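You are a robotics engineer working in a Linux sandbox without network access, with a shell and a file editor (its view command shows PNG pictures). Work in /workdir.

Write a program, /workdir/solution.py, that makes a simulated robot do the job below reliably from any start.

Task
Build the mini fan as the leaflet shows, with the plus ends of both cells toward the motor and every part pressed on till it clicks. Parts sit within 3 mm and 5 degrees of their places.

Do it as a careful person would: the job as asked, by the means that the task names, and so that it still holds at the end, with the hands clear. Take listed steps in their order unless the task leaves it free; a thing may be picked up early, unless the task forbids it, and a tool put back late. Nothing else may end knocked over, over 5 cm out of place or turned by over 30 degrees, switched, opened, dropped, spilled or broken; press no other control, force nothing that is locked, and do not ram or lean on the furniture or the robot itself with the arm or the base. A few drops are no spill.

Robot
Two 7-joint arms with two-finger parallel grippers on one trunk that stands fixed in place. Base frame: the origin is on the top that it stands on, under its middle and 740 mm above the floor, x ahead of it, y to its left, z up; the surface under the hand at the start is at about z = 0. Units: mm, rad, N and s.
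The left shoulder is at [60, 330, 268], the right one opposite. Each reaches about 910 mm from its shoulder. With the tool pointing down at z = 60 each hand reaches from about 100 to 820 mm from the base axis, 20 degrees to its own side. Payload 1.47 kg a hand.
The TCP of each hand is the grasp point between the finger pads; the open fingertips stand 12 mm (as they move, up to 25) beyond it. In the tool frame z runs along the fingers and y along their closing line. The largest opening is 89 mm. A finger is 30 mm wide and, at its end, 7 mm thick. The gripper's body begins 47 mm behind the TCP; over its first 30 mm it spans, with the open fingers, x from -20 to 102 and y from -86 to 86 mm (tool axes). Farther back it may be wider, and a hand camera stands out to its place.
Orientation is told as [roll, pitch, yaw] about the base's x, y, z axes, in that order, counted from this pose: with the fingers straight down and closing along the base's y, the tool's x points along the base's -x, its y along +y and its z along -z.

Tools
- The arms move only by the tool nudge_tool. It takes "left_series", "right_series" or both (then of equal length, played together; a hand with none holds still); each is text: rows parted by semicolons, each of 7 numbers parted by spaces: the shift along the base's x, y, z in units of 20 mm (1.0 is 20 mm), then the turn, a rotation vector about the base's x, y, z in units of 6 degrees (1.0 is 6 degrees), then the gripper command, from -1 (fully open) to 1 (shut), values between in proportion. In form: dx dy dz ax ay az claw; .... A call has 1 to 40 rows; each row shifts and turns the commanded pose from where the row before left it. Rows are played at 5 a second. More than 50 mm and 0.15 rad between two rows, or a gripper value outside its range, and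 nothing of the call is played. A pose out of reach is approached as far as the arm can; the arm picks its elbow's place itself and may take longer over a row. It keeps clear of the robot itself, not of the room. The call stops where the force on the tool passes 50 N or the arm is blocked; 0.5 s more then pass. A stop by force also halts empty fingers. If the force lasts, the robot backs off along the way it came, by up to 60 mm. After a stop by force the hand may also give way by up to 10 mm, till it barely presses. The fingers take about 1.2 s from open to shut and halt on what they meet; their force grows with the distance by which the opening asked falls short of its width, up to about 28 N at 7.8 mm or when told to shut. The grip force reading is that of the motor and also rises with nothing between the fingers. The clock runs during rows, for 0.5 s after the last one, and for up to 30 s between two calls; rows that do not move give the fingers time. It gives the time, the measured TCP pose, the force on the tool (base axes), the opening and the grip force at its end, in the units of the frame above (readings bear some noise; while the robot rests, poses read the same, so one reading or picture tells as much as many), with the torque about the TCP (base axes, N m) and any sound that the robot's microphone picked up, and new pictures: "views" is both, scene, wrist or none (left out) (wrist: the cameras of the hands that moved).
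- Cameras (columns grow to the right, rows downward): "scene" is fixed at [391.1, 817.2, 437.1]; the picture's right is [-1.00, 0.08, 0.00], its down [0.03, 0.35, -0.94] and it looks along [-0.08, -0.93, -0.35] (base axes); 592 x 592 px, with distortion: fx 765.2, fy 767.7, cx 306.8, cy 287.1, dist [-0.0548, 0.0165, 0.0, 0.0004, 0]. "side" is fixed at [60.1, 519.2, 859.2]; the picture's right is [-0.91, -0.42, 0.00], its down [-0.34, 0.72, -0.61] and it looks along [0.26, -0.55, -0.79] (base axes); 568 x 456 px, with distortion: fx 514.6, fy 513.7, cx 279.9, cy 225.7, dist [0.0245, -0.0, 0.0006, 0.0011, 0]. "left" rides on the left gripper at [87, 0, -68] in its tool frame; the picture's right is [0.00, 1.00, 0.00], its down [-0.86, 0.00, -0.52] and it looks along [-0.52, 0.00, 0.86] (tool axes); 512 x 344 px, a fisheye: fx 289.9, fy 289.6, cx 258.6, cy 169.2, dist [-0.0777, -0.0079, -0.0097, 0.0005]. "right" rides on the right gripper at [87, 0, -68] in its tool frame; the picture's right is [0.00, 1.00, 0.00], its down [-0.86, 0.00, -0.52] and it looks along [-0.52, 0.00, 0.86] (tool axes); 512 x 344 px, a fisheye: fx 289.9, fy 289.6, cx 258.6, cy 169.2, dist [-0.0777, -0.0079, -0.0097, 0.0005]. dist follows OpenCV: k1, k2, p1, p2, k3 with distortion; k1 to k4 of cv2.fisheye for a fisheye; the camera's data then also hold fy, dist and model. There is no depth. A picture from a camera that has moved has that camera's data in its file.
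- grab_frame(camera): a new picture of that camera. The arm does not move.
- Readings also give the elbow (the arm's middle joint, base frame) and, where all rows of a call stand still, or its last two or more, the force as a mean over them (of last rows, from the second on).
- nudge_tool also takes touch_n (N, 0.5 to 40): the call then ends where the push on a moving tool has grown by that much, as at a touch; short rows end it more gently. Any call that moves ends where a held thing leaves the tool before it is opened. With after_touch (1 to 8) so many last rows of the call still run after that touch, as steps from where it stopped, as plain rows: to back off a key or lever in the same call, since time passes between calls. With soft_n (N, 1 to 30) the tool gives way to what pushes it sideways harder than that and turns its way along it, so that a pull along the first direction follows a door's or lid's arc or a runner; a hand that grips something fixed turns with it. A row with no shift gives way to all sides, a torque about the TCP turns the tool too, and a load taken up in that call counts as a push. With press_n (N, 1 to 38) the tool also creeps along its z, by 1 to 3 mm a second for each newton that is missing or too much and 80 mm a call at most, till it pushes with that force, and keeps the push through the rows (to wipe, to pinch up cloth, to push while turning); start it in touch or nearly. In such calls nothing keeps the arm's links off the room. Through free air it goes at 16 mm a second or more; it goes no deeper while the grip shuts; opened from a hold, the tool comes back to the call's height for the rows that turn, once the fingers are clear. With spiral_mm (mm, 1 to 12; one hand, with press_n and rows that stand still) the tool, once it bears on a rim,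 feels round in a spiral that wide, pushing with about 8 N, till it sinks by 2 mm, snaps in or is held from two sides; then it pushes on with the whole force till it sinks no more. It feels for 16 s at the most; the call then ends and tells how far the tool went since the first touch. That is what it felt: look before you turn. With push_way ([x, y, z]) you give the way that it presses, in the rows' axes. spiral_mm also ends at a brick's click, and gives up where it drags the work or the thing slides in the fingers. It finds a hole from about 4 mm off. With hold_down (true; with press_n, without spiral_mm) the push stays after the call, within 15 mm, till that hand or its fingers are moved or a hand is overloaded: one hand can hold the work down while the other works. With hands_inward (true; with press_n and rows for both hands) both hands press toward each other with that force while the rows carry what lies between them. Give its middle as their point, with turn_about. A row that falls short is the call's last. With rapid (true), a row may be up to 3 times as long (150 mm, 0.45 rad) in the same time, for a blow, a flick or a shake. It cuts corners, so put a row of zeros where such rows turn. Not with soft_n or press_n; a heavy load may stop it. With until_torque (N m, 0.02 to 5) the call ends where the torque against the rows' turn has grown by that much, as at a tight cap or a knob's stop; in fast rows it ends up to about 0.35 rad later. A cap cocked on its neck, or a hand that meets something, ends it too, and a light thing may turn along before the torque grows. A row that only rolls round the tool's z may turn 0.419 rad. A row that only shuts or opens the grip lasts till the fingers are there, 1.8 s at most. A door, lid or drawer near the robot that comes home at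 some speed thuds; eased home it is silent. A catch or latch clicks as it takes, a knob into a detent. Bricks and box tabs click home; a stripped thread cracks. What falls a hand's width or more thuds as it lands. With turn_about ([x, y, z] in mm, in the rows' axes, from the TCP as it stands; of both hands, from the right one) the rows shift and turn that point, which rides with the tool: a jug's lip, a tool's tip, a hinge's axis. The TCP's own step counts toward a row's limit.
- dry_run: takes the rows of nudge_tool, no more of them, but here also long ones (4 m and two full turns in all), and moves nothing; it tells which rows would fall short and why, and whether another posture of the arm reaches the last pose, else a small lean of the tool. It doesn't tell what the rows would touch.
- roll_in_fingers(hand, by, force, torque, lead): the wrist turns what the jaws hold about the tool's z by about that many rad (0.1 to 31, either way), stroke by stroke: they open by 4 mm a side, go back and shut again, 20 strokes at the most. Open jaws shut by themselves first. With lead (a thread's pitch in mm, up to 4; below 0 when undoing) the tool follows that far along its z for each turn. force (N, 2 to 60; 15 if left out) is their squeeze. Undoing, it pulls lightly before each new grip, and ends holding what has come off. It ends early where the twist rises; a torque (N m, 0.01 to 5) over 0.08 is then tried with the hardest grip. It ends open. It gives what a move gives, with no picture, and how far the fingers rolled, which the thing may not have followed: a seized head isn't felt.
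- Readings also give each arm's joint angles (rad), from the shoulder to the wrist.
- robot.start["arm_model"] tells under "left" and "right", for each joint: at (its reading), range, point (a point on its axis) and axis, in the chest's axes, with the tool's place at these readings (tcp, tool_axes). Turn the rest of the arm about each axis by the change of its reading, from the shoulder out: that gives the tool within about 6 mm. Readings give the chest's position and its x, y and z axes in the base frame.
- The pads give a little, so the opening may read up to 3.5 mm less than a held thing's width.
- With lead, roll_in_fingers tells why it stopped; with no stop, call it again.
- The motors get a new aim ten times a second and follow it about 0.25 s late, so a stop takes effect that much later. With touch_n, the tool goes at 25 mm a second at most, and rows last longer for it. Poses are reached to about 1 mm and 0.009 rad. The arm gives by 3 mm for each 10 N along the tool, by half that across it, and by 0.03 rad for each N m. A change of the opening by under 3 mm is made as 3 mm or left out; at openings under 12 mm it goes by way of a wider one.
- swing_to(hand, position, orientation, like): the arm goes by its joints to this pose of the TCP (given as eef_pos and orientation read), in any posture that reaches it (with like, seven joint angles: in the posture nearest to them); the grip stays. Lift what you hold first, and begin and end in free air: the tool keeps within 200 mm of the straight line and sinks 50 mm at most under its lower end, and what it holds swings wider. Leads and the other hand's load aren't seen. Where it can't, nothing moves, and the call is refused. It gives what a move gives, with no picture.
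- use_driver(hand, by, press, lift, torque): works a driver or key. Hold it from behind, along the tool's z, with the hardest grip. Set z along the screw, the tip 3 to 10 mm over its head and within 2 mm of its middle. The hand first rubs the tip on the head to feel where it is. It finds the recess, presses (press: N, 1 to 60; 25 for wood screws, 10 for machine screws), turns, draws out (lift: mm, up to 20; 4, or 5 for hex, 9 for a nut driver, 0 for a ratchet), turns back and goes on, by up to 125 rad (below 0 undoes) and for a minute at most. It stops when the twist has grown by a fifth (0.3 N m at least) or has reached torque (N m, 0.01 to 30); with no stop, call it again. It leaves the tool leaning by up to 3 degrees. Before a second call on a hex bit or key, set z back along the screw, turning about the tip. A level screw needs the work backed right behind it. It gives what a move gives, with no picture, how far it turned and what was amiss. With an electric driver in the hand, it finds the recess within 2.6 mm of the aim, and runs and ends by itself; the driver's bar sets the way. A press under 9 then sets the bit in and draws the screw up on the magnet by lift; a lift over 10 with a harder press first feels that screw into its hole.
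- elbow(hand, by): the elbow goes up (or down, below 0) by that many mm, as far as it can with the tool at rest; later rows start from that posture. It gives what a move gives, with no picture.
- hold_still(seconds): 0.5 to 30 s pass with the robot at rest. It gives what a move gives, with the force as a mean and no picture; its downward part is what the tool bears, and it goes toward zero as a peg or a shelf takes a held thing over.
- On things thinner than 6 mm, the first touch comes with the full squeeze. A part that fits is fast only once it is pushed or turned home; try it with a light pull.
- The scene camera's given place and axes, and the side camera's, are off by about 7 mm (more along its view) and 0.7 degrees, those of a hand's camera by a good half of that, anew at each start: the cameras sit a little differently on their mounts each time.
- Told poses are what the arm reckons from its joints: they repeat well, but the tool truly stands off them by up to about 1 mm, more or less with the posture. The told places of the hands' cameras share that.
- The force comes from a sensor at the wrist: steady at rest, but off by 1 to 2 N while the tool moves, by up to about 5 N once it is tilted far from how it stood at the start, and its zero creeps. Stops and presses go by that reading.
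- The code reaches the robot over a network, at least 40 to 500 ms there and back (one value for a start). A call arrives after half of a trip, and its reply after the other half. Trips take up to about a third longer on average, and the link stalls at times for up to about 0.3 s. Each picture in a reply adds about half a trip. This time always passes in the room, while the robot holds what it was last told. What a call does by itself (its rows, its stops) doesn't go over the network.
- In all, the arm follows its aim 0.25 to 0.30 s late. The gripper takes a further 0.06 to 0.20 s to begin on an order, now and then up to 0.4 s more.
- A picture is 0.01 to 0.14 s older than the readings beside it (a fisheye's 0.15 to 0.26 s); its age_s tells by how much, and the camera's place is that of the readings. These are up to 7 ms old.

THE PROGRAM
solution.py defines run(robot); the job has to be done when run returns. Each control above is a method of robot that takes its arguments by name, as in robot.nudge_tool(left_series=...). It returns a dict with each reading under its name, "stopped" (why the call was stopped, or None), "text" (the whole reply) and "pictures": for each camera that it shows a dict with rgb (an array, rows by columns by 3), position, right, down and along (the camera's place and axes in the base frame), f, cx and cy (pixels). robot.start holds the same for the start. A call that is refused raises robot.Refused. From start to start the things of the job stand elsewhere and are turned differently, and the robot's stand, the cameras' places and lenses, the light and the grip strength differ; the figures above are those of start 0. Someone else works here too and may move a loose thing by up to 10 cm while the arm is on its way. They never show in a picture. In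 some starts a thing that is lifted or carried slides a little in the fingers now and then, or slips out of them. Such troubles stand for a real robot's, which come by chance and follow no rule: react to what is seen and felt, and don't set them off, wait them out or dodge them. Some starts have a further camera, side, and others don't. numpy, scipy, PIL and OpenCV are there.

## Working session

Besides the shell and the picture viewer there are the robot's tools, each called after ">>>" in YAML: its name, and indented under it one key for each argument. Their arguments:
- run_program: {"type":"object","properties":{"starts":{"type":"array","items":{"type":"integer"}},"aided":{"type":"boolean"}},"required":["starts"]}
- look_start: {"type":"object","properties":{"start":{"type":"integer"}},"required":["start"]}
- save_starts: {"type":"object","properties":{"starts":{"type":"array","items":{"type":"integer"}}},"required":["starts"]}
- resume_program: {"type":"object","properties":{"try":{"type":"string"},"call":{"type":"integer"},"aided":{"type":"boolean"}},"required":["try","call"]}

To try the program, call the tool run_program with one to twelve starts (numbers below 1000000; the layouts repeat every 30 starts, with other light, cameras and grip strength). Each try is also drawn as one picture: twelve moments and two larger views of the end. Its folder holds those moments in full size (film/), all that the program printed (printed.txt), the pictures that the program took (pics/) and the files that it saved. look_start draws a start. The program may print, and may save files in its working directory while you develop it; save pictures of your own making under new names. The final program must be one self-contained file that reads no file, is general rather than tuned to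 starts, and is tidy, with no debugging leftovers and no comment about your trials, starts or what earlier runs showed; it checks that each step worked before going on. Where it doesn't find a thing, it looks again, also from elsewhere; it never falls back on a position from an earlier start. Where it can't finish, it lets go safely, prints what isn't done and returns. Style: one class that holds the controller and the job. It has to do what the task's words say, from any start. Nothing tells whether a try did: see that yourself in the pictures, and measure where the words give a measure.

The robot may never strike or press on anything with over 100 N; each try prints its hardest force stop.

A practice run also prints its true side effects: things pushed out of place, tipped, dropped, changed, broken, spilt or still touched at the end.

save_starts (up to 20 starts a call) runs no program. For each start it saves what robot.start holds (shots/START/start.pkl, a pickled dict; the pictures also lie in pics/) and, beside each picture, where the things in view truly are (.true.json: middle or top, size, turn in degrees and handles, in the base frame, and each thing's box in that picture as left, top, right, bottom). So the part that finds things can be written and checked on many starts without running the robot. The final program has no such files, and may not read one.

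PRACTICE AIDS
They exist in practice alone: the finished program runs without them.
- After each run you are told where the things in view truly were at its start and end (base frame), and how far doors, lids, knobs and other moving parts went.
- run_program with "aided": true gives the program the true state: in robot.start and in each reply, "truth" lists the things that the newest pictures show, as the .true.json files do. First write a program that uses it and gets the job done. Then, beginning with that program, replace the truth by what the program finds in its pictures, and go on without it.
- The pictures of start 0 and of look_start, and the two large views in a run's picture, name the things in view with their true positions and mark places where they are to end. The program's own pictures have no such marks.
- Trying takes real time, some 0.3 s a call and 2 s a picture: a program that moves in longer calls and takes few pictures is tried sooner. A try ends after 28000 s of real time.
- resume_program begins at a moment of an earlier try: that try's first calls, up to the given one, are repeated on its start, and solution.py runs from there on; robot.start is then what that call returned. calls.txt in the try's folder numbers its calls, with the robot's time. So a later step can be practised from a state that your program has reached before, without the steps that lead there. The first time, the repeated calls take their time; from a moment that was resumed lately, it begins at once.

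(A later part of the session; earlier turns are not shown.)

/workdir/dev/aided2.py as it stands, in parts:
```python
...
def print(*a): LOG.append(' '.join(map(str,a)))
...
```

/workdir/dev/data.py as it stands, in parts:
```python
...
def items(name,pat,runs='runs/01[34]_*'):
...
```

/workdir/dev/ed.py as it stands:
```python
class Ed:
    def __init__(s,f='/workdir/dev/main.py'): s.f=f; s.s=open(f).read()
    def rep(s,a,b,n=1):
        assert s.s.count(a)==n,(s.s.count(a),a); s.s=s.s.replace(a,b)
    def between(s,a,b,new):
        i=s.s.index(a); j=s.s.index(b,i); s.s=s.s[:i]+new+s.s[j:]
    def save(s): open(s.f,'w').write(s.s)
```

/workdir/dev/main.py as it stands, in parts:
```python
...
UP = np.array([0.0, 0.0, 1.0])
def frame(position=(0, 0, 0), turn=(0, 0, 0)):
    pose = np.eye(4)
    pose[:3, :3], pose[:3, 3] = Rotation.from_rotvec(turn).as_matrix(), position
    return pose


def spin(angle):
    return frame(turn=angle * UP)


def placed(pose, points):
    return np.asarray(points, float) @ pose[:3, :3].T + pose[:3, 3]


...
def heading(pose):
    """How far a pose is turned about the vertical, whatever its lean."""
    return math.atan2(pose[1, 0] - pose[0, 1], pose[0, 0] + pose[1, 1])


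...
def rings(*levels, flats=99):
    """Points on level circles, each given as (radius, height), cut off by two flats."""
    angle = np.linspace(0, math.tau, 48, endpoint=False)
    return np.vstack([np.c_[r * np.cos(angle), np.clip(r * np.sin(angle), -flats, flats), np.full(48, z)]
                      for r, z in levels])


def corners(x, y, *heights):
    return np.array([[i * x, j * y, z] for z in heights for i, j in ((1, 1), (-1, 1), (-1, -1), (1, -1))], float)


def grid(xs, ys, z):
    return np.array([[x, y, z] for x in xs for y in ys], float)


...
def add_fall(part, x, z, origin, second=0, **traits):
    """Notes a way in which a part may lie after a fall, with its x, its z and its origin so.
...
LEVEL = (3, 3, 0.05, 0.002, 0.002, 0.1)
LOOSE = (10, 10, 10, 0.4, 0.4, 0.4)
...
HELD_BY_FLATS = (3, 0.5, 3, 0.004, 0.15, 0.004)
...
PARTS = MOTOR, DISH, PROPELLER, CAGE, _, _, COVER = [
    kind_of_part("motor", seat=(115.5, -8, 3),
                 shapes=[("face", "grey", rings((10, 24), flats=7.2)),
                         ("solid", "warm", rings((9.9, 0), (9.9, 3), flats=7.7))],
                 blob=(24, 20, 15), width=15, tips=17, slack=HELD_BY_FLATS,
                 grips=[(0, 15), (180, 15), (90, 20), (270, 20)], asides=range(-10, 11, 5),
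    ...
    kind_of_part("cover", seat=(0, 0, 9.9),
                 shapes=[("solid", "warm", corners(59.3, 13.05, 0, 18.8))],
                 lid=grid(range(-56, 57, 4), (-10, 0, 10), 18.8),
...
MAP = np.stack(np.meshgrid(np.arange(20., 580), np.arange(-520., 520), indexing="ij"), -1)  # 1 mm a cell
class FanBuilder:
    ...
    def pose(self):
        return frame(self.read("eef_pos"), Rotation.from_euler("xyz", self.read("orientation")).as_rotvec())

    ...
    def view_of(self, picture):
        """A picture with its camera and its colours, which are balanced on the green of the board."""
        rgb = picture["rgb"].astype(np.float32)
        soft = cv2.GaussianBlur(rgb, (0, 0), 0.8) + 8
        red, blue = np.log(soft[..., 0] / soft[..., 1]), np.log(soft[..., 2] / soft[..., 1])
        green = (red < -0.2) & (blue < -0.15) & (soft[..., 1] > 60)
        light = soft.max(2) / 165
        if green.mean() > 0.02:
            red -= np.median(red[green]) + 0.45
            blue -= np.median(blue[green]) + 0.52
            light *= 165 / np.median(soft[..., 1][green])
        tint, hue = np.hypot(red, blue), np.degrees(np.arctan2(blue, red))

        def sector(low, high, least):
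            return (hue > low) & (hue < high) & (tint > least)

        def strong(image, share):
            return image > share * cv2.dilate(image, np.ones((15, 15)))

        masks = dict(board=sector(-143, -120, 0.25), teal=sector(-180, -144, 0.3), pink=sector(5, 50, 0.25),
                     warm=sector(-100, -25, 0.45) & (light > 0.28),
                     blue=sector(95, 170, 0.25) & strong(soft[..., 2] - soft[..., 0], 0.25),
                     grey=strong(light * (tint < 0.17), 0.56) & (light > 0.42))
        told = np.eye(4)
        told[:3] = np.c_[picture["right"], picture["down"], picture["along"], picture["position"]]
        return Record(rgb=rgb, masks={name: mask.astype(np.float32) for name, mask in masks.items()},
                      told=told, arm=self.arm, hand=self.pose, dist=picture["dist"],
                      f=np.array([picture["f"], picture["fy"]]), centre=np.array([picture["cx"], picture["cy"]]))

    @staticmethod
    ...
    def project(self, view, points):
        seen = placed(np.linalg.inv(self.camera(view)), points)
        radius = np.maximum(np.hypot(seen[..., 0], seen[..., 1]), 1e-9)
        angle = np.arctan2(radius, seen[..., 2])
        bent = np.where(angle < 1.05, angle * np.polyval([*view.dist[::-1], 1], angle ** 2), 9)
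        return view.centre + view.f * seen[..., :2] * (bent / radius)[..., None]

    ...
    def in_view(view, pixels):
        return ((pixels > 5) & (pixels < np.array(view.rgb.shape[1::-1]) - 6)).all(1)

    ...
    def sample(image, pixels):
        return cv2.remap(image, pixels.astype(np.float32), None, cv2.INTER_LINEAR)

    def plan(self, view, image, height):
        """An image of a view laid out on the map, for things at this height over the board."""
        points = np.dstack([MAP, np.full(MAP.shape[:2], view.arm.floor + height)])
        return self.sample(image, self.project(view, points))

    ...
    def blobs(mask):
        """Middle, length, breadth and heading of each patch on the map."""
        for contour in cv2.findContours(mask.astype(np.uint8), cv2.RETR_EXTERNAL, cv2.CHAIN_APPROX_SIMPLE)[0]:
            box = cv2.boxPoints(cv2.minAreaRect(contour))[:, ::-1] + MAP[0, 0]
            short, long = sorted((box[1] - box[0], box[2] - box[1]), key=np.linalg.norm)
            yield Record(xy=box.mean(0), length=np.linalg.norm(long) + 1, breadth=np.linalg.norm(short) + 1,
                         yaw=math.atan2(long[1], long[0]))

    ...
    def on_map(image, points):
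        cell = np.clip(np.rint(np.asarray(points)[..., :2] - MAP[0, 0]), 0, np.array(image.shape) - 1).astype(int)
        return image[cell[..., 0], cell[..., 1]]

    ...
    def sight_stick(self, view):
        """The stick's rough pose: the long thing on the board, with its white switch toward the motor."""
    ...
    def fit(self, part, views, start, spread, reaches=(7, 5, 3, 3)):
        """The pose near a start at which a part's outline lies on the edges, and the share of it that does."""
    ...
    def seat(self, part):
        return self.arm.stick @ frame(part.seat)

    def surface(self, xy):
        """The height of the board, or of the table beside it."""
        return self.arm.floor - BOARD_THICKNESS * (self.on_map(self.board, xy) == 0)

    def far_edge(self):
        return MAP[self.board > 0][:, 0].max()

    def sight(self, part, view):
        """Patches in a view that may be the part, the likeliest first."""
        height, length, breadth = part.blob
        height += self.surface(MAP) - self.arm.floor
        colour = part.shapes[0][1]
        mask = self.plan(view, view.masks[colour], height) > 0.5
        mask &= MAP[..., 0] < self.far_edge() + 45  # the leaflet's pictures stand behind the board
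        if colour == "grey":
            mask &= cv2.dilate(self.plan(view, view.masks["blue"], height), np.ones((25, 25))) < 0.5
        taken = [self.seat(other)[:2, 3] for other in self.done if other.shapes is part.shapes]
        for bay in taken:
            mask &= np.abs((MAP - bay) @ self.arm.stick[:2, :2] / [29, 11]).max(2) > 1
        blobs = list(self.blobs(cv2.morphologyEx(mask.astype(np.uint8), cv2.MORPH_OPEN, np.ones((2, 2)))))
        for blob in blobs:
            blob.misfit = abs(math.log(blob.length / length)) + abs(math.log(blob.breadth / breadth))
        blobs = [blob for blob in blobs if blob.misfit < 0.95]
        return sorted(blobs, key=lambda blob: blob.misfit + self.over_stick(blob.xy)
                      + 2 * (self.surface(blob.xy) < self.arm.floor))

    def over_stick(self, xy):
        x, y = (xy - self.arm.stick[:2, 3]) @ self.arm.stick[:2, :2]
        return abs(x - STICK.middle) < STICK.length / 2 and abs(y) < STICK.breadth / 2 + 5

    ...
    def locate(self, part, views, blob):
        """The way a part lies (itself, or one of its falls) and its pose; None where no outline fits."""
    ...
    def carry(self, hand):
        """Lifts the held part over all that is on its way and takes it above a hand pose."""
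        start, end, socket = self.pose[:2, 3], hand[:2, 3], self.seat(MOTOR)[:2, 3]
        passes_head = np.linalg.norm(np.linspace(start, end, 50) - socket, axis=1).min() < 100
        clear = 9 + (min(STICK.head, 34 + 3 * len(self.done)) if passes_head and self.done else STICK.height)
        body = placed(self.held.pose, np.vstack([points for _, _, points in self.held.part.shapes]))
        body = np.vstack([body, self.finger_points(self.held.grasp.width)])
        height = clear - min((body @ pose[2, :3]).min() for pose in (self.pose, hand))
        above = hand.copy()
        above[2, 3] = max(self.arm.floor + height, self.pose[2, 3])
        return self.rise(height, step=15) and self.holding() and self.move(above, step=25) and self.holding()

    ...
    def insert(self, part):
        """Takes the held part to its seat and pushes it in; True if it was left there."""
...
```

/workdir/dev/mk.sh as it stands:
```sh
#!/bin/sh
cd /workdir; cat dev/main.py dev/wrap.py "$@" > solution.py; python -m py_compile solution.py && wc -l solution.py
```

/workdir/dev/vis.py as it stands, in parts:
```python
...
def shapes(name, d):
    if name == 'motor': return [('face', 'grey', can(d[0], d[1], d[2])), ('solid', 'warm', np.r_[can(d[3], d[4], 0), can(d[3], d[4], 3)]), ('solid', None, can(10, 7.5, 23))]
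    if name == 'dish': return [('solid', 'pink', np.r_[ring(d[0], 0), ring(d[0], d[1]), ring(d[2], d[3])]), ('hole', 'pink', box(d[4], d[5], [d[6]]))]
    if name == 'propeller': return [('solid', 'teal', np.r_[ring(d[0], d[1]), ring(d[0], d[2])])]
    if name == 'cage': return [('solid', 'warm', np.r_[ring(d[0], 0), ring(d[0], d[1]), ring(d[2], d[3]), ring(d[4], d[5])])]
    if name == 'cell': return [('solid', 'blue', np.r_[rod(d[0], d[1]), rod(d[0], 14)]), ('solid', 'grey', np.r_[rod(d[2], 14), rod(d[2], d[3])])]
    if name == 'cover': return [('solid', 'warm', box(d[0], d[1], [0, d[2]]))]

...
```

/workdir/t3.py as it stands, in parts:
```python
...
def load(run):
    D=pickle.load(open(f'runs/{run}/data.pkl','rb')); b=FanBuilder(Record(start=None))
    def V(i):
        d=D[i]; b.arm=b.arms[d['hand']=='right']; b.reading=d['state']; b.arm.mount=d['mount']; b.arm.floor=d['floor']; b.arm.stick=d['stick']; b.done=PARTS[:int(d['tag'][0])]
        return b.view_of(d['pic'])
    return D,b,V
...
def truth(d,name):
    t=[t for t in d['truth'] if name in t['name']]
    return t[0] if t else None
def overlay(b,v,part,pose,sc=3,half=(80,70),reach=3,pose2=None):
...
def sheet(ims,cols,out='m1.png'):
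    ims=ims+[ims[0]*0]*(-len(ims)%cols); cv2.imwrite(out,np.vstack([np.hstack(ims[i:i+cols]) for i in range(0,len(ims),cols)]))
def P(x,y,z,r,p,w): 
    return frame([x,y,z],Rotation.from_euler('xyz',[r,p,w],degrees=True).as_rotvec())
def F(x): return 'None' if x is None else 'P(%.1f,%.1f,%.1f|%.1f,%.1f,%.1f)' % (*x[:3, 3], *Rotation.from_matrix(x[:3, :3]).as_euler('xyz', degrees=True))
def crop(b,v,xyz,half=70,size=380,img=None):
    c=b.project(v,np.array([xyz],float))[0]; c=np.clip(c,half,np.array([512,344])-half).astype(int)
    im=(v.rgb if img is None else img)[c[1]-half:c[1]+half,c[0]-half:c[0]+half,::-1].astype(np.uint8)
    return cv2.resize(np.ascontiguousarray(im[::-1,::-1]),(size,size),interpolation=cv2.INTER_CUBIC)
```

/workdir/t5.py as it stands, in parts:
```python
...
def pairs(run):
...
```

```bash
cd /workdir; cat > /tmp/e.py <<'E'
import sys; sys.path.insert(0,'dev')
from ed import Ed
e=Ed()
e.rep("""                     warm=sector(-100, -25, 0.45) & (light > 0.28),
""","""                     yellow=sector(-100, -60, 0.45) & (light > 0.28), orange=sector(-66, -25, 0.45) & (light > 0.28),
""")
e.rep('("solid", "warm", corners(59.3','("solid", "orange", corners(59.3')
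e.rep('"warm"','"yellow"',3)
e.rep("axis=1).min() < 100\n","axis=1).min() < 45 + self.held.part.blob[1] / 2\n")
e.between('    def sight(self, part, view):','    def over_stick','''    def single_out(self, mask, blob, length, breadth):
        """Where one part lies in a patch that two touching parts have made."""
        places = MAP[mask & (np.linalg.norm(MAP - blob.xy, axis=2) < blob.length / 2)]
        body = grid(np.linspace(-0.45, 0.45, 9) * length, np.linspace(-0.3, 0.3, 3) * breadth, 0)
        options = []
        for yaw in np.radians(range(0, 180, 10)):
            inner, outer = (self.on_map(mask, places[:, None] + placed(spin(yaw), points)[:, :2]).mean(1)
                            for points in (body, body * [1.4, 2.4, 1]))
            score = inner - 0.5 * outer
            options.append(Record(score=score.max(), xy=places[score.argmax()], yaw=yaw, length=length,
                                  breadth=breadth))
        return max(options, key=lambda option: option.score)

    def sight(self, part, view):
        """Patches in a view that may be the part; first the likeliest, or a cell that lies on the holder."""
        height, length, breadth = part.blob
        height += self.surface(MAP) - self.arm.floor
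        _, colour, points = part.shapes[0]
        image, twins = view.masks[colour].copy(), part.free == 0
        for fitted in self.done:
            if fitted.shapes is part.shapes:
                pixels = self.project(view, placed(self.seat(fitted), points * [1.15, 1.4, 1.4]))
                cv2.fillConvexPoly(image, cv2.convexHull(pixels.astype(np.int32)), 0)
        mask = self.plan(view, image, height) > 0.5
        mask &= MAP[..., 0] < self.far_edge() + 45  # the leaflet's pictures stand behind the board
        if colour == "grey":
            mask &= cv2.dilate(self.plan(view, view.masks["blue"], height), np.ones((25, 25))) < 0.5
        ranked = []
        for blob in self.blobs(cv2.morphologyEx(mask.astype(np.uint8), cv2.MORPH_OPEN, np.ones((2, 2)))):
            if twins and 1.6 < blob.length * blob.breadth / length / breadth < 6:
                blob = self.single_out(mask, blob, length, breadth)
            misfit = abs(math.log(blob.length / length)) + abs(math.log(blob.breadth / breadth))
            if misfit < 0.95:
                rank = misfit + self.over_stick(blob.xy) * (-1 if twins else 1)
                ranked.append((rank + 2 * (self.surface(blob.xy) < self.arm.floor), blob))
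        return [blob for _, blob in sorted(ranked, key=lambda entry: entry[0])]

''')
e.save()
E
python /tmp/e.py; cat > /tmp/m.py <<'E'
import sys; sys.path.insert(0,'.')
from t5 import *
ims=[]
D,b,V=load('027_start56')
for i,d in enumerate(D):
    if d['tag']=='0_overview' and i<14: b.sight_stick(V(i))
for i in range(87,93):
    v=V(i); t0=time.time(); print(i,[(x.xy.round().tolist(),round(math.degrees(x.yaw)),round(x.length),round(x.breadth)) for x in b.sight(PARTS[4],v)],round(time.time()-t0,2))
ims.append(crop(b,V(87),[258,212,32],half=60,size=420))
for run,I in (('027_start34',(93,94,98,99)),):
    D,b,V=load(run)
    for i,b,p,vs,bl,t in pairs(run):
        if i in I:
            b.attempt=1; lie,pose=b.locate(p,vs,bl); print(i,lie.width,F(pose),t)
            lv=b.fit(lie,vs,frame([*pose[:2,3],b.arm.floor],heading(pose)*UP),LEVEL); print('level',F(lv[0]),lv[1],b.fit(lie,vs,pose,LOOSE)[1])
            if len(ims)<3:
                for v in vs: ims.append(cv2.resize(overlay(b,v,lie,lv[0],sc=2,half=(160,160)),(420,420)))
D,b,V=load('027_start45'); v=V(140)
print(F(b.fit(COVER,[v],P(311.1,129.2,80.3,0.2,0,-89.6),HELD_BY_FLATS,(24,16,10,7,5,3,3))[0]))
sheet(ims,3)
E
python /tmp/m.py
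```

```text
87 [([250.0, 201.0], 90, 42, 15)] 0.08
88 [([250.0, 201.0], 90, 42, 15)] 0.08
89 [([252.0, 199.0], 90, 42, 15)] 0.08
90 [([248.0, 204.0], 90, 42, 15)] 0.08
91 [] 0.04
92 [([266.0, 236.0], 90, 42, 15)] 0.08
P(310.9,128.7,79.9|0.2,-0.4,-89.6)
```

View /workdir/m1.png

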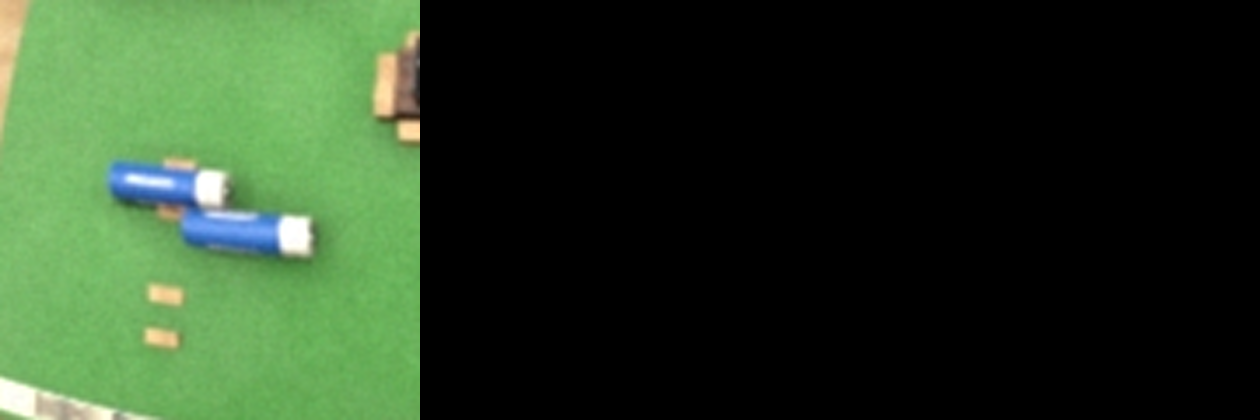

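```bash
cd /workdir; cat > /tmp/m.py <<'E'
import sys; sys.path.insert(0,'.')
from t5 import *
ims=[]
for run in ('027_start34','024_start18','027_start33','027_start36','027_start38','027_start40','027_start59'):
    for i,b,p,vs,bl,t in pairs(run):
        if p is COVER and t and t['tilt']>20:
            b.attempt=1; lie,pose=b.locate(p,vs,bl); 
            lv=b.fit(lie,vs,frame([*pose[:2,3],b.arm.floor],heading(pose)*UP),LEVEL); print(run,i,lie.width,F(pose),t['centre'],t['tilt'],t['foot_top_z'],'level',F(lv[0]),'%.2f %.2f'%(lv[1],b.fit(lie,vs,pose,LOOSE)[1]))
            if len(ims)<6 and lie.width==19:
                for v in vs: ims.append(cv2.resize(overlay(b,v,lie,lv[0],sc=2,half=(160,160)),(420,420)))
sheet(ims,3)
E
python /tmp/m.py
```

```text
027_start34 95 19 P(352.8,86.5,32.5|0.5,-7.9,-89.6) [354.0, 90.0, 38.0] 90 [25.0, 51.0] level P(352.2,89.6,25.3|0.0,-0.0,-89.8) 0.55 0.79
027_start34 100 19 P(225.2,55.5,33.9|-0.9,-11.2,-89.6) [226.0, 57.0, 38.0] 90 [25.0, 51.0] level P(225.3,57.1,25.3|0.0,-0.0,-89.8) 0.47 0.81
027_start34 104 19 P(225.1,55.2,34.3|-0.7,-11.9,-89.6) [226.0, 57.0, 38.0] 90 [25.0, 51.0] level P(225.2,56.9,25.3|0.0,-0.0,-89.8) 0.50 0.80
027_start34 109 19 P(381.4,120.8,32.4|0.4,-7.5,-89.0) [382.0, 125.0, 38.0] 90 [25.0, 51.0] level P(381.0,123.6,25.3|0.0,-0.0,-89.1) 0.57 0.77
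024_start18 138 19 P(288.7,167.7,32.3|-0.0,-8.1,-90.3) [288.0, 170.0, 38.0] 90 [25.0, 51.0] level P(289.2,168.9,25.7|-0.0,-0.0,-90.1) 0.50 0.73
024_start18 145 26 P(409.9,237.8,25.7|-0.0,-0.0,-90.2) [409.0, 226.0, 35.0] 180 [25.0, 45.0] level P(409.9,238.0,25.7|-0.0,-0.0,-90.2) 0.78 0.85
027_start33 98 26 P(419.4,214.3,25.3|-0.0,-0.0,-86.2) [420.0, 214.0, 35.0] 180 [25.0, 45.0] level P(419.4,214.3,25.3|-0.0,-0.0,-86.2) 0.98 0.99
027_start36 95 26 P(415.6,115.6,25.1|0.0,-0.0,-88.6) [415.0, 116.0, 35.0] 180 [25.0, 45.0] level P(415.6,115.6,25.1|0.0,-0.0,-88.6) 0.96 0.97
027_start38 71 no blob {'name': 'blue cell', 'centre': [288.0, 246.0, 32.0], 'size': [50.0, 14.0, 14.0], 'yaw': 89.0, 'tilt': 149, 'foot_top_z': [22.0, 42.0]}
027_start38 100 26 P(385.1,198.7,25.5|0.0,-0.0,-91.0) [383.0, 199.0, 35.0] 180 [25.0, 45.0] level P(385.0,198.7,25.5|0.0,-0.0,-91.0) 0.93 0.95
027_start40 108 26 P(430.0,87.9,25.3|0.0,-0.0,-89.8) [429.0, 88.0, 35.0] 180 [25.0, 45.0] level P(430.0,87.9,25.3|0.0,-0.0,-89.8) 0.94 0.96
027_start59 95 26 P(418.3,114.9,24.4|-0.0,-0.0,-89.0) [419.0, 115.0, 35.0] 180 [25.0, 45.0] level P(418.3,114.8,24.4|-0.0,-0.0,-89.0) 0.94 0.96
027_start59 102 no blob {'name': 'battery cover', 'centre': [273.0, 75.0, 35.0], 'size': [118.0, 26.0, 20.0], 'yaw': 89.0, 'tilt': 0, 'foot_top_z': [25.0, 45.0]}
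```

View /workdir/m1.png

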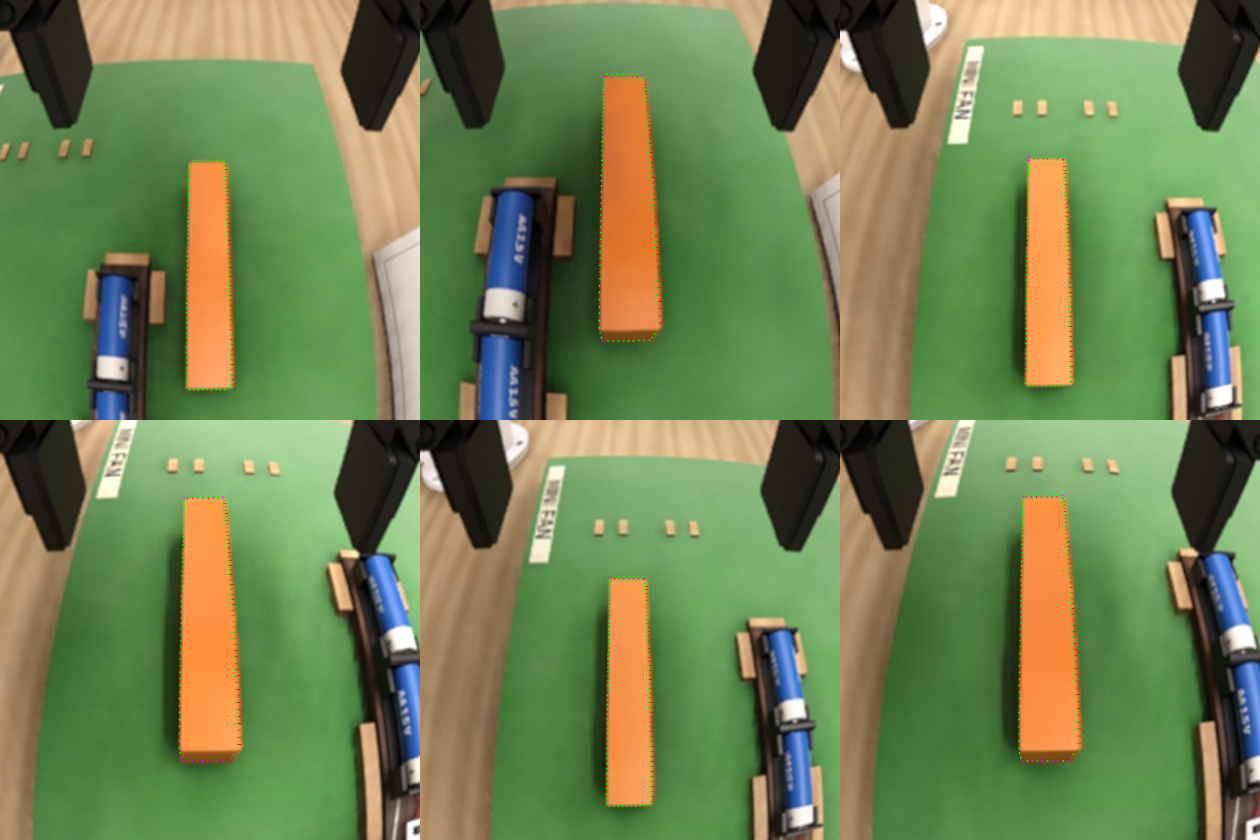

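```bash
cd /workdir; cat > /tmp/e.py <<'E'
import sys; sys.path.insert(0,'dev')
from ed import Ed
e=Ed()
e.rep("add_fall(COVER, (-1, 0, 0), (0, 1, 0), (0, -9.4, 13.05), second=-42, width=19, grips=[(0, 19), (180, 19)])",
"""add_fall(COVER, (-1, 0, 0), (0, 1, 0), (0, -10, 13.05), second=-42, width=20, grips=[(0, 20), (180, 20)],
         shapes=[("solid", "orange", corners(59.3, 10, 0, 26.1))])""")
e.save()
E
python /tmp/e.py; sed -i 's/lie.width==19/False/; s/^sheet.*//' /tmp/m.py; python /tmp/m.py | grep -v " 26 P"; cat > /tmp/m2.py <<'E'
import sys; sys.path.insert(0,'.')
from t5 import *
ims=[]
for run,i in (('027_start38',70),('027_start59',101)):
    D,b,V=load(run)
    for k,d in enumerate(D):
        if d['tag']=='0_overview' and k<14: b.sight_stick(V(k))
    v=V(i); p=PARTS[len(b.done)]; print(D[i]['tag'],F(v.hand),F(V(i+1).hand),[(x.xy.round(),x.length,x.breadth) for x in b.sight(p,v)])
    m=v.masks[p.shapes[0][1]]
    ims+= [np.ascontiguousarray(v.rgb[::-1,::-1,::-1]).astype(np.uint8),np.ascontiguousarray((v.rgb*(0.3+0.7*m[...,None]))[::-1,::-1,::-1]).astype(np.uint8)]
sheet(ims,2)
E
python /tmp/m2.py; grep -A3 "pic 70 " runs/027_start38/log.txt | cut -c1-200; grep -A3 "pic 101 " runs/027_start59/log.txt | cut -c1-200
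```

```text
027_start34 95 20 P(352.9,89.7,25.3|0.0,-0.0,-89.7) [354.0, 90.0, 38.0] 90 [25.0, 51.0] level P(352.9,89.7,25.3|0.0,-0.0,-89.7) 0.94 0.98
027_start34 100 20 P(226.0,57.2,25.3|0.0,-0.0,-89.7) [226.0, 57.0, 38.0] 90 [25.0, 51.0] level P(226.0,57.2,25.3|0.0,-0.0,-89.7) 0.86 0.93
027_start34 104 20 P(225.7,56.9,25.3|0.0,-0.0,-89.7) [226.0, 57.0, 38.0] 90 [25.0, 51.0] level P(225.7,56.9,25.3|0.0,-0.0,-89.7) 0.89 0.94
027_start34 109 20 P(381.6,123.7,25.3|0.0,-0.0,-89.1) [382.0, 125.0, 38.0] 90 [25.0, 51.0] level P(381.6,123.7,25.3|0.0,-0.0,-89.1) 0.97 0.98
024_start18 138 20 P(288.5,169.7,25.7|-0.0,-0.0,-90.1) [288.0, 170.0, 38.0] 90 [25.0, 51.0] level P(288.5,169.9,25.7|-0.0,-0.0,-90.1) 0.91 0.94
027_start38 71 no blob {'name': 'blue cell', 'centre': [288.0, 246.0, 32.0], 'size': [50.0, 14.0, 14.0], 'yaw': 89.0, 'tilt': 149, 'foot_top_z': [22.0, 42.0]}
027_start59 102 no blob {'name': 'battery cover', 'centre': [273.0, 75.0, 35.0], 'size': [118.0, 26.0, 20.0], 'yaw': 89.0, 'tilt': 0, 'foot_top_z': [25.0, 45.0]}
4_survey P(294.1,352.2,145.7|0.0,0.0,89.9) P(286.7,269.9,100.1|0.0,0.0,89.9) [(array([218., 288.]), np.float64(41.0), np.float64(16.0))]
6_survey P(275.5,100.4,144.7|0.0,0.0,90.1) P(272.6,78.1,100.0|0.0,0.0,90.1) []
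620.3    pic 70 4_survey [([215.0, 280.0, 32.0], -90.0, 3, 25.0), ([288.0, 246.0, 32.0], 89.0, 149, 22.0)]
620.3 sight first cell view => [blob[218.0, 288.0]41x16] 
624.4    pic 71 4_survey [([215.0, 280.0, 32.0], -90.0, 3, 25.0), ([288.0, 246.0, 32.0], 89.0, 149, 22.0)]
624.4 match first cell [view,view] blob[218.0, 288.0]41x16 => [P(216.5,280.3,32.5|-0.0,-0.0,-90.1),0.91] 
770.5    pic 101 6_survey [([273.0, 75.0, 35.0], 89.0, 0, 25.0)]
770.5 sight cover view => [blob[273.0, 78.0]127x30] 
773.4    pic 102 6_survey [([273.0, 75.0, 35.0], 89.0, 0, 25.0)]
773.4 match cover [view,view] blob[273.0, 78.0]127x30 => [P(271.7,73.9,24.4|-0.0,-0.0,-90.8),0.95] 
```

View /workdir/m1.png

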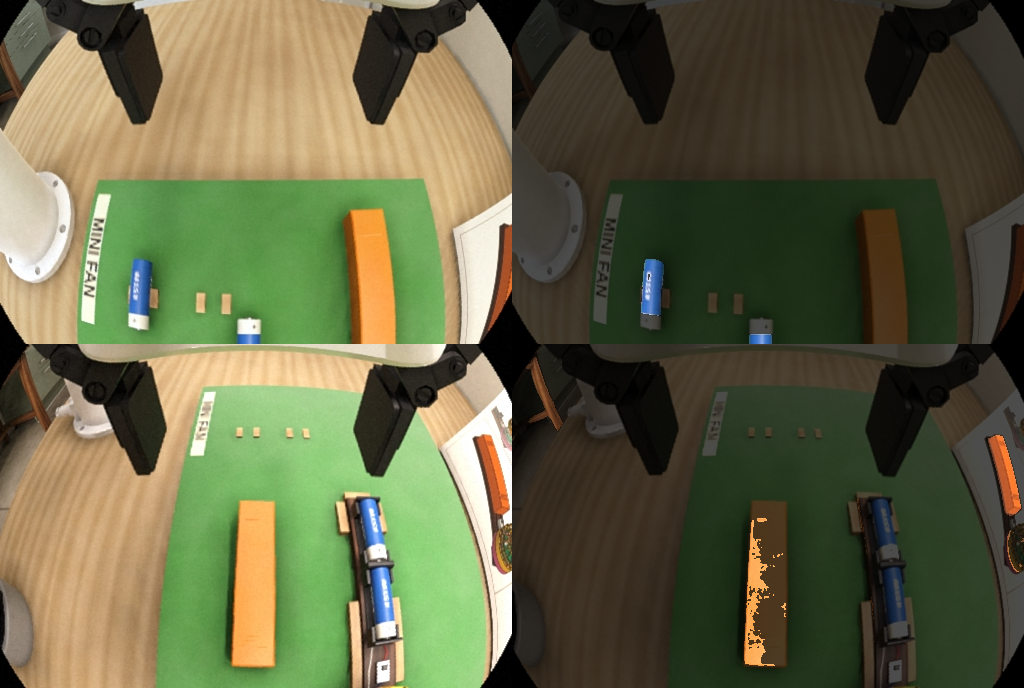

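```bash
cd /workdir; cat > /tmp/c.py <<'E'
import sys; sys.path.insert(0,'.')
from t5 import *
def chroma(v):
    rgb=v.rgb; soft=cv2.GaussianBlur(rgb,(0,0),0.8)+8
    red,blue=np.log(soft[...,0]/soft[...,1]),np.log(soft[...,2]/soft[...,1])
    g=(red<-0.2)&(blue<-0.15)&(soft[...,1]>60)
    if g.mean()<0.02: return None
    return np.dstack([red-np.median(red[g])-0.45, blue-np.median(blue[g])-0.52,soft[...,0]-8])
out=[]
for run in sorted(glob.glob('runs/02[0-7]_*')):
    try: D,b,V=load(run[5:])
    except Exception: continue
    for i,d in enumerate(D):
        if not d['truth'] or d['stick'] is None: continue
        for nm,pts,tags in (('cover',grid(range(-50,51,4),(-8,0,8),9),('6_survey','6_inspect','4_overview','6_overview','0_overview')),('cage',rings((25,6),(10,10),(28,-4)),('3_survey','3_inspect','3_overview','0_overview'))):
            t=truth(d,nm)
            if d['tag'] not in tags or not t or t['tilt']>5: continue
            v=V(i); c=chroma(v)
            if c is None: continue
            px=b.project(v,placed(frame(t['centre'],math.radians(t['yaw'])*UP),pts)); px=px[b.in_view(v,px)][None]
            if px.shape[1]<20: continue
            s=b.sample(c,px)[0]; hue=np.degrees(np.arctan2(s[:,1],s[:,0])); tint=np.hypot(s[:,0],s[:,1]); w=(hue>-100)&(hue<-25)&(tint>.45)
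            if w.sum()>10: out.append((nm,run[5:],i,d['tag'],hue[w],s[w,2],tint[w],w.mean()))
pickle.dump(out,open('/tmp/hues.pkl','wb'))
for nm in 'cover','cage':
    H=np.concatenate([o[4] for o in out if o[0]==nm]); R=np.concatenate([o[5] for o in out if o[0]==nm]); T=np.concatenate([o[6] for o in out if o[0]==nm])
    print(nm,sum(o[0]==nm for o in out))
    for lo,hi in (0,150),(150,200),(200,230),(230,242),(242,248),(248,252),(252,300):
        k=(R>=lo)&(R<hi)
        if k.any(): print('  ',lo,hi,k.sum(),np.percentile(H[k],[0.2,2,50,98]).round(),np.percentile(T[k],[0.2,2,50]).round(2))
E
python /tmp/c.py
```

```text
cover 327
   0 150 6 [-60. -60. -53. -48.] [0.51 0.52 0.7 ]
   150 200 2056 [-69. -65. -62. -40.] [0.58 0.7  1.07]
   200 230 3764 [-72. -71. -58. -41.] [0.46 0.62 0.95]
   230 242 4878 [-76. -73. -60. -44.] [0.48 0.57 0.94]
   242 248 3669 [-77. -75. -64. -42.] [0.47 0.53 0.94]
   248 252 2603 [-79. -76. -65. -43.] [0.47 0.55 0.98]
   252 300 7961 [-85. -78. -65. -45.] [0.46 0.51 0.94]
cage 261
   0 150 16435 [-100.  -97.  -81.  -72.] [0.59 0.77 1.21]
   150 200 14485 [-94. -89. -81. -74.] [0.52 0.77 1.15]
   200 230 4055 [-89. -87. -81. -74.] [0.47 0.59 1.11]
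   230 242 658 [-89. -88. -83. -75.] [0.47 0.53 1.07]
   242 248 154 [-90. -89. -83. -77.] [0.49 0.53 1.02]
   248 252 60 [-89. -89. -85. -79.] [0.49 0.52 1.16]
   252 300 22 [-88. -88. -86. -80.] [1.1  1.11 1.3 ]
```

```bash
cd /workdir; cat > /tmp/e.py <<'E'
import sys; sys.path.insert(0,'dev')
from ed import Ed
e=Ed()
e.rep("""                     yellow=sector(-100, -60, 0.45) & (light > 0.28), orange=sector(-66, -25, 0.45) & (light > 0.28),
""","""                     warm=sector(-100, -25, 0.45) & (light > 0.28),
""")
e.rep('"orange"','"warm"',2)
e.rep('"yellow"','"warm"',3)
e.rep("""        return Record(rgb=rgb, masks={name: mask.astype(np.float32) for name, mask in masks.items()},
                      told=told, arm=self.arm, hand=self.pose, dist=picture["dist"],
                      f=np.array([picture["f"], picture["fy"]]), centre=np.array([picture["cx"], picture["cy"]]))
""","""        view = Record(rgb=rgb, masks={name: mask.astype(np.float32) for name, mask in masks.items()},
                      told=told, arm=self.arm, hand=self.pose, dist=picture["dist"],
                      f=np.array([picture["f"], picture["fy"]]), centre=np.array([picture["cx"], picture["cy"]]))
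        for part in self.done:  # a fitted part counts neither for nor against another of its colour
            _, colour, points = part.shapes[0]
            hull = cv2.convexHull(self.project(view, placed(self.seat(part), 1.1 * points)).astype(np.int32))
            cv2.polylines(cv2.fillConvexPoly(view.masks[colour], hull, 0.5), [hull], True, 0.5, thickness=7)
        return view
""")
e.between("        _, colour, points = part.shapes[0]\n        image, twins","        mask &= MAP[..., 0] <","""        colour, twins = part.shapes[0][1], part.free == 0
        mask = self.plan(view, view.masks[colour], height) > 0.51
""")
e.save()
E
python /tmp/e.py; cat > /tmp/m.py <<'E'
import sys; sys.path.insert(0,'.')
from t5 import *
D,b,V=load('027_start45')
v=V(139); look,sh=b.fit(COVER,[v],P(245.2,-137.5,24.8,0,0,-89.8),HELD_BY_FLATS); rel=np.linalg.inv(v.hand)@look; print(F(rel),sh)
for i in range(140,146):
    v=V(i); now,sh=b.fit(COVER,[v],v.hand@rel,HELD_BY_FLATS,(24,16,10,7,5,3,3)); t=truth(D[i],'cover')
    pts=COVER.shapes[0][2]; shift=b.project(v,placed(now,pts))-b.project(v,placed(v.hand@rel,pts))
    print(i,F(np.linalg.inv(v.hand)@now),'%.2f %.1f'%(sh,np.linalg.norm(shift,axis=1).max()),F(now),t['centre'],t['tilt'])
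n=0
for run in sorted(glob.glob('runs/02[067]_*')):
    D,b,V=load(run[5:])
    for k,d in enumerate(D):
        if d['tag']=='0_overview' and k<14: b.sight_stick(V(k))
    for i,d in enumerate(D):
        if d['tag'] in('5_overview','5_survey','6_overview','6_survey'):
            v=V(i); p=PARTS[len(b.done)]; B=b.sight(p,v); n+=1
            T=[t for t in d['truth'] if p.name.split()[-1] in t['name'] and np.linalg.norm(np.array(t['centre'][:2])-b.seat(PARTS[4])[:2,3])>4]
            bad=[x for x in B if all(np.linalg.norm(x.xy-t['centre'][:2])>25 for t in T)]
            if bad or (not B and 'overview' in d['tag'] and T): print(run[5:],i,d['tag'],[(x.xy.round().tolist(),round(x.length),round(x.breadth)) for x in B],[t['centre'] for t in T])
print(n)
E
python /tmp/m.py
```

```text
P(-0.1,0.1,-30.9|0.2,-0.3,-0.1) 0.8
140 P(0.3,-0.2,-30.6|0.2,-0.8,-0.1) 0.53 1.4 P(310.9,128.9,80.6|0.4,-0.5,-89.7) [311.0, 130.0, 91.0] 0
141 P(-0.5,0.0,-30.8|0.2,-0.6,-0.1) 0.62 2.0 P(310.9,129.7,58.5|0.2,4.2,-89.9) [311.0, 129.0, 69.0] 5
142 P(-0.5,-0.1,-30.4|0.2,-0.8,-0.1) 0.62 2.2 P(311.1,128.2,57.1|-0.1,5.2,-89.5) [311.0, 128.0, 67.0] 6
143 P(-0.7,-0.2,-31.2|0.2,-0.1,-0.1) 0.58 2.0 P(310.9,129.8,57.8|0.4,3.2,-89.5) [311.0, 130.0, 68.0] 3
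144 P(-0.3,-0.1,-30.4|0.2,-1.1,-0.1) 0.60 1.9 P(312.1,129.0,57.8|0.1,4.4,-89.5) [312.0, 129.0, 68.0] 5
145 P(-0.2,-0.0,-30.6|0.2,-1.1,-0.1) 0.57 2.0 P(309.9,129.3,59.5|0.2,2.4,-89.6) [310.0, 130.0, 70.0] 3
020_start7 60 5_overview [] [[527.0, 52.0, 7.0]]
026_start1 40 5_overview [([488.0, 156.0], 38, 14), ([516.0, 163.0], 44, 22)] [[491.0, 149.0, 32.0]]
027_start30 83 5_overview [] [[-227.0, 237.0, -733.0]]
027_start30 84 5_overview [] [[-227.0, 237.0, -733.0]]
027_start30 85 5_overview [] [[-227.0, 237.0, -733.0]]
027_start30 86 5_overview [] [[-227.0, 237.0, -733.0]]
027_start30 88 5_overview [] [[-227.0, 237.0, -733.0]]
027_start30 89 5_overview [] [[-227.0, 237.0, -733.0]]
027_start31 74 5_overview [] [[-446.0, 502.0, -733.0]]
027_start31 76 5_overview [] [[-446.0, 502.0, -733.0]]
027_start31 77 5_overview [] [[-446.0, 502.0, -733.0]]
027_start31 78 5_overview [] [[-446.0, 502.0, -733.0]]
027_start31 80 5_overview [] [[-446.0, 502.0, -733.0]]
027_start31 81 5_overview [] [[-446.0, 502.0, -733.0]]
027_start34 112 6_overview [([226.0, 110.0], 132, 33)] []
027_start34 113 6_overview [([225.0, 110.0], 127, 33)] []
027_start34 115 6_survey [([225.0, 112.0], 128, 31)] []
027_start34 116 6_survey [([225.0, 112.0], 132, 31)] []
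027_start45 84 5_overview [] [[81.0, 72.0, 7.0]]
027_start45 85 5_overview [] [[81.0, 72.0, 7.0]]
027_start45 86 5_overview [] [[81.0, 72.0, 7.0]]
027_start45 87 5_overview [] [[81.0, 72.0, 7.0]]
027_start45 88 5_overview [] [[81.0, 72.0, 7.0]]
368
```

```bash
cd /workdir; awk 'length>120{print FILENAME": "FNR": "length": "$0}' dev/main.py; python -m pyflakes dev/main.py 2>/dev/null; cat > /tmp/e.py <<'E'
import sys; sys.path.insert(0,'dev')
from ed import Ed
e=Ed()
e.rep("""        meeting = frame([390, 0, giver.floor + 190], [taker.side * -math.pi / 2, 0, 0]) @ spin(math.pi * (taker.side > 0))
""","""        meeting = frame([390, 0, giver.floor + 190], [taker.side * -math.pi / 2, 0, 0])
        meeting = meeting @ spin(math.pi * (taker.side > 0))
""")
e.save()
E
python /tmp/e.py; awk 'length>120{print FILENAME": "FNR": "length}' dev/main.py; dev/mk.sh
```

```text
dev/main.py: 847: 122:         passes_head = np.linalg.norm(np.linspace(start, end, 50) - socket, axis=1).min() < 45 + self.held.part.blob[1] / 2
dev/main.py: 899: 122:         meeting = frame([390, 0, giver.floor + 190], [taker.side * -math.pi / 2, 0, 0]) @ spin(math.pi * (taker.side > 0))
dev/main.py: 847: 122
1083 solution.py
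```

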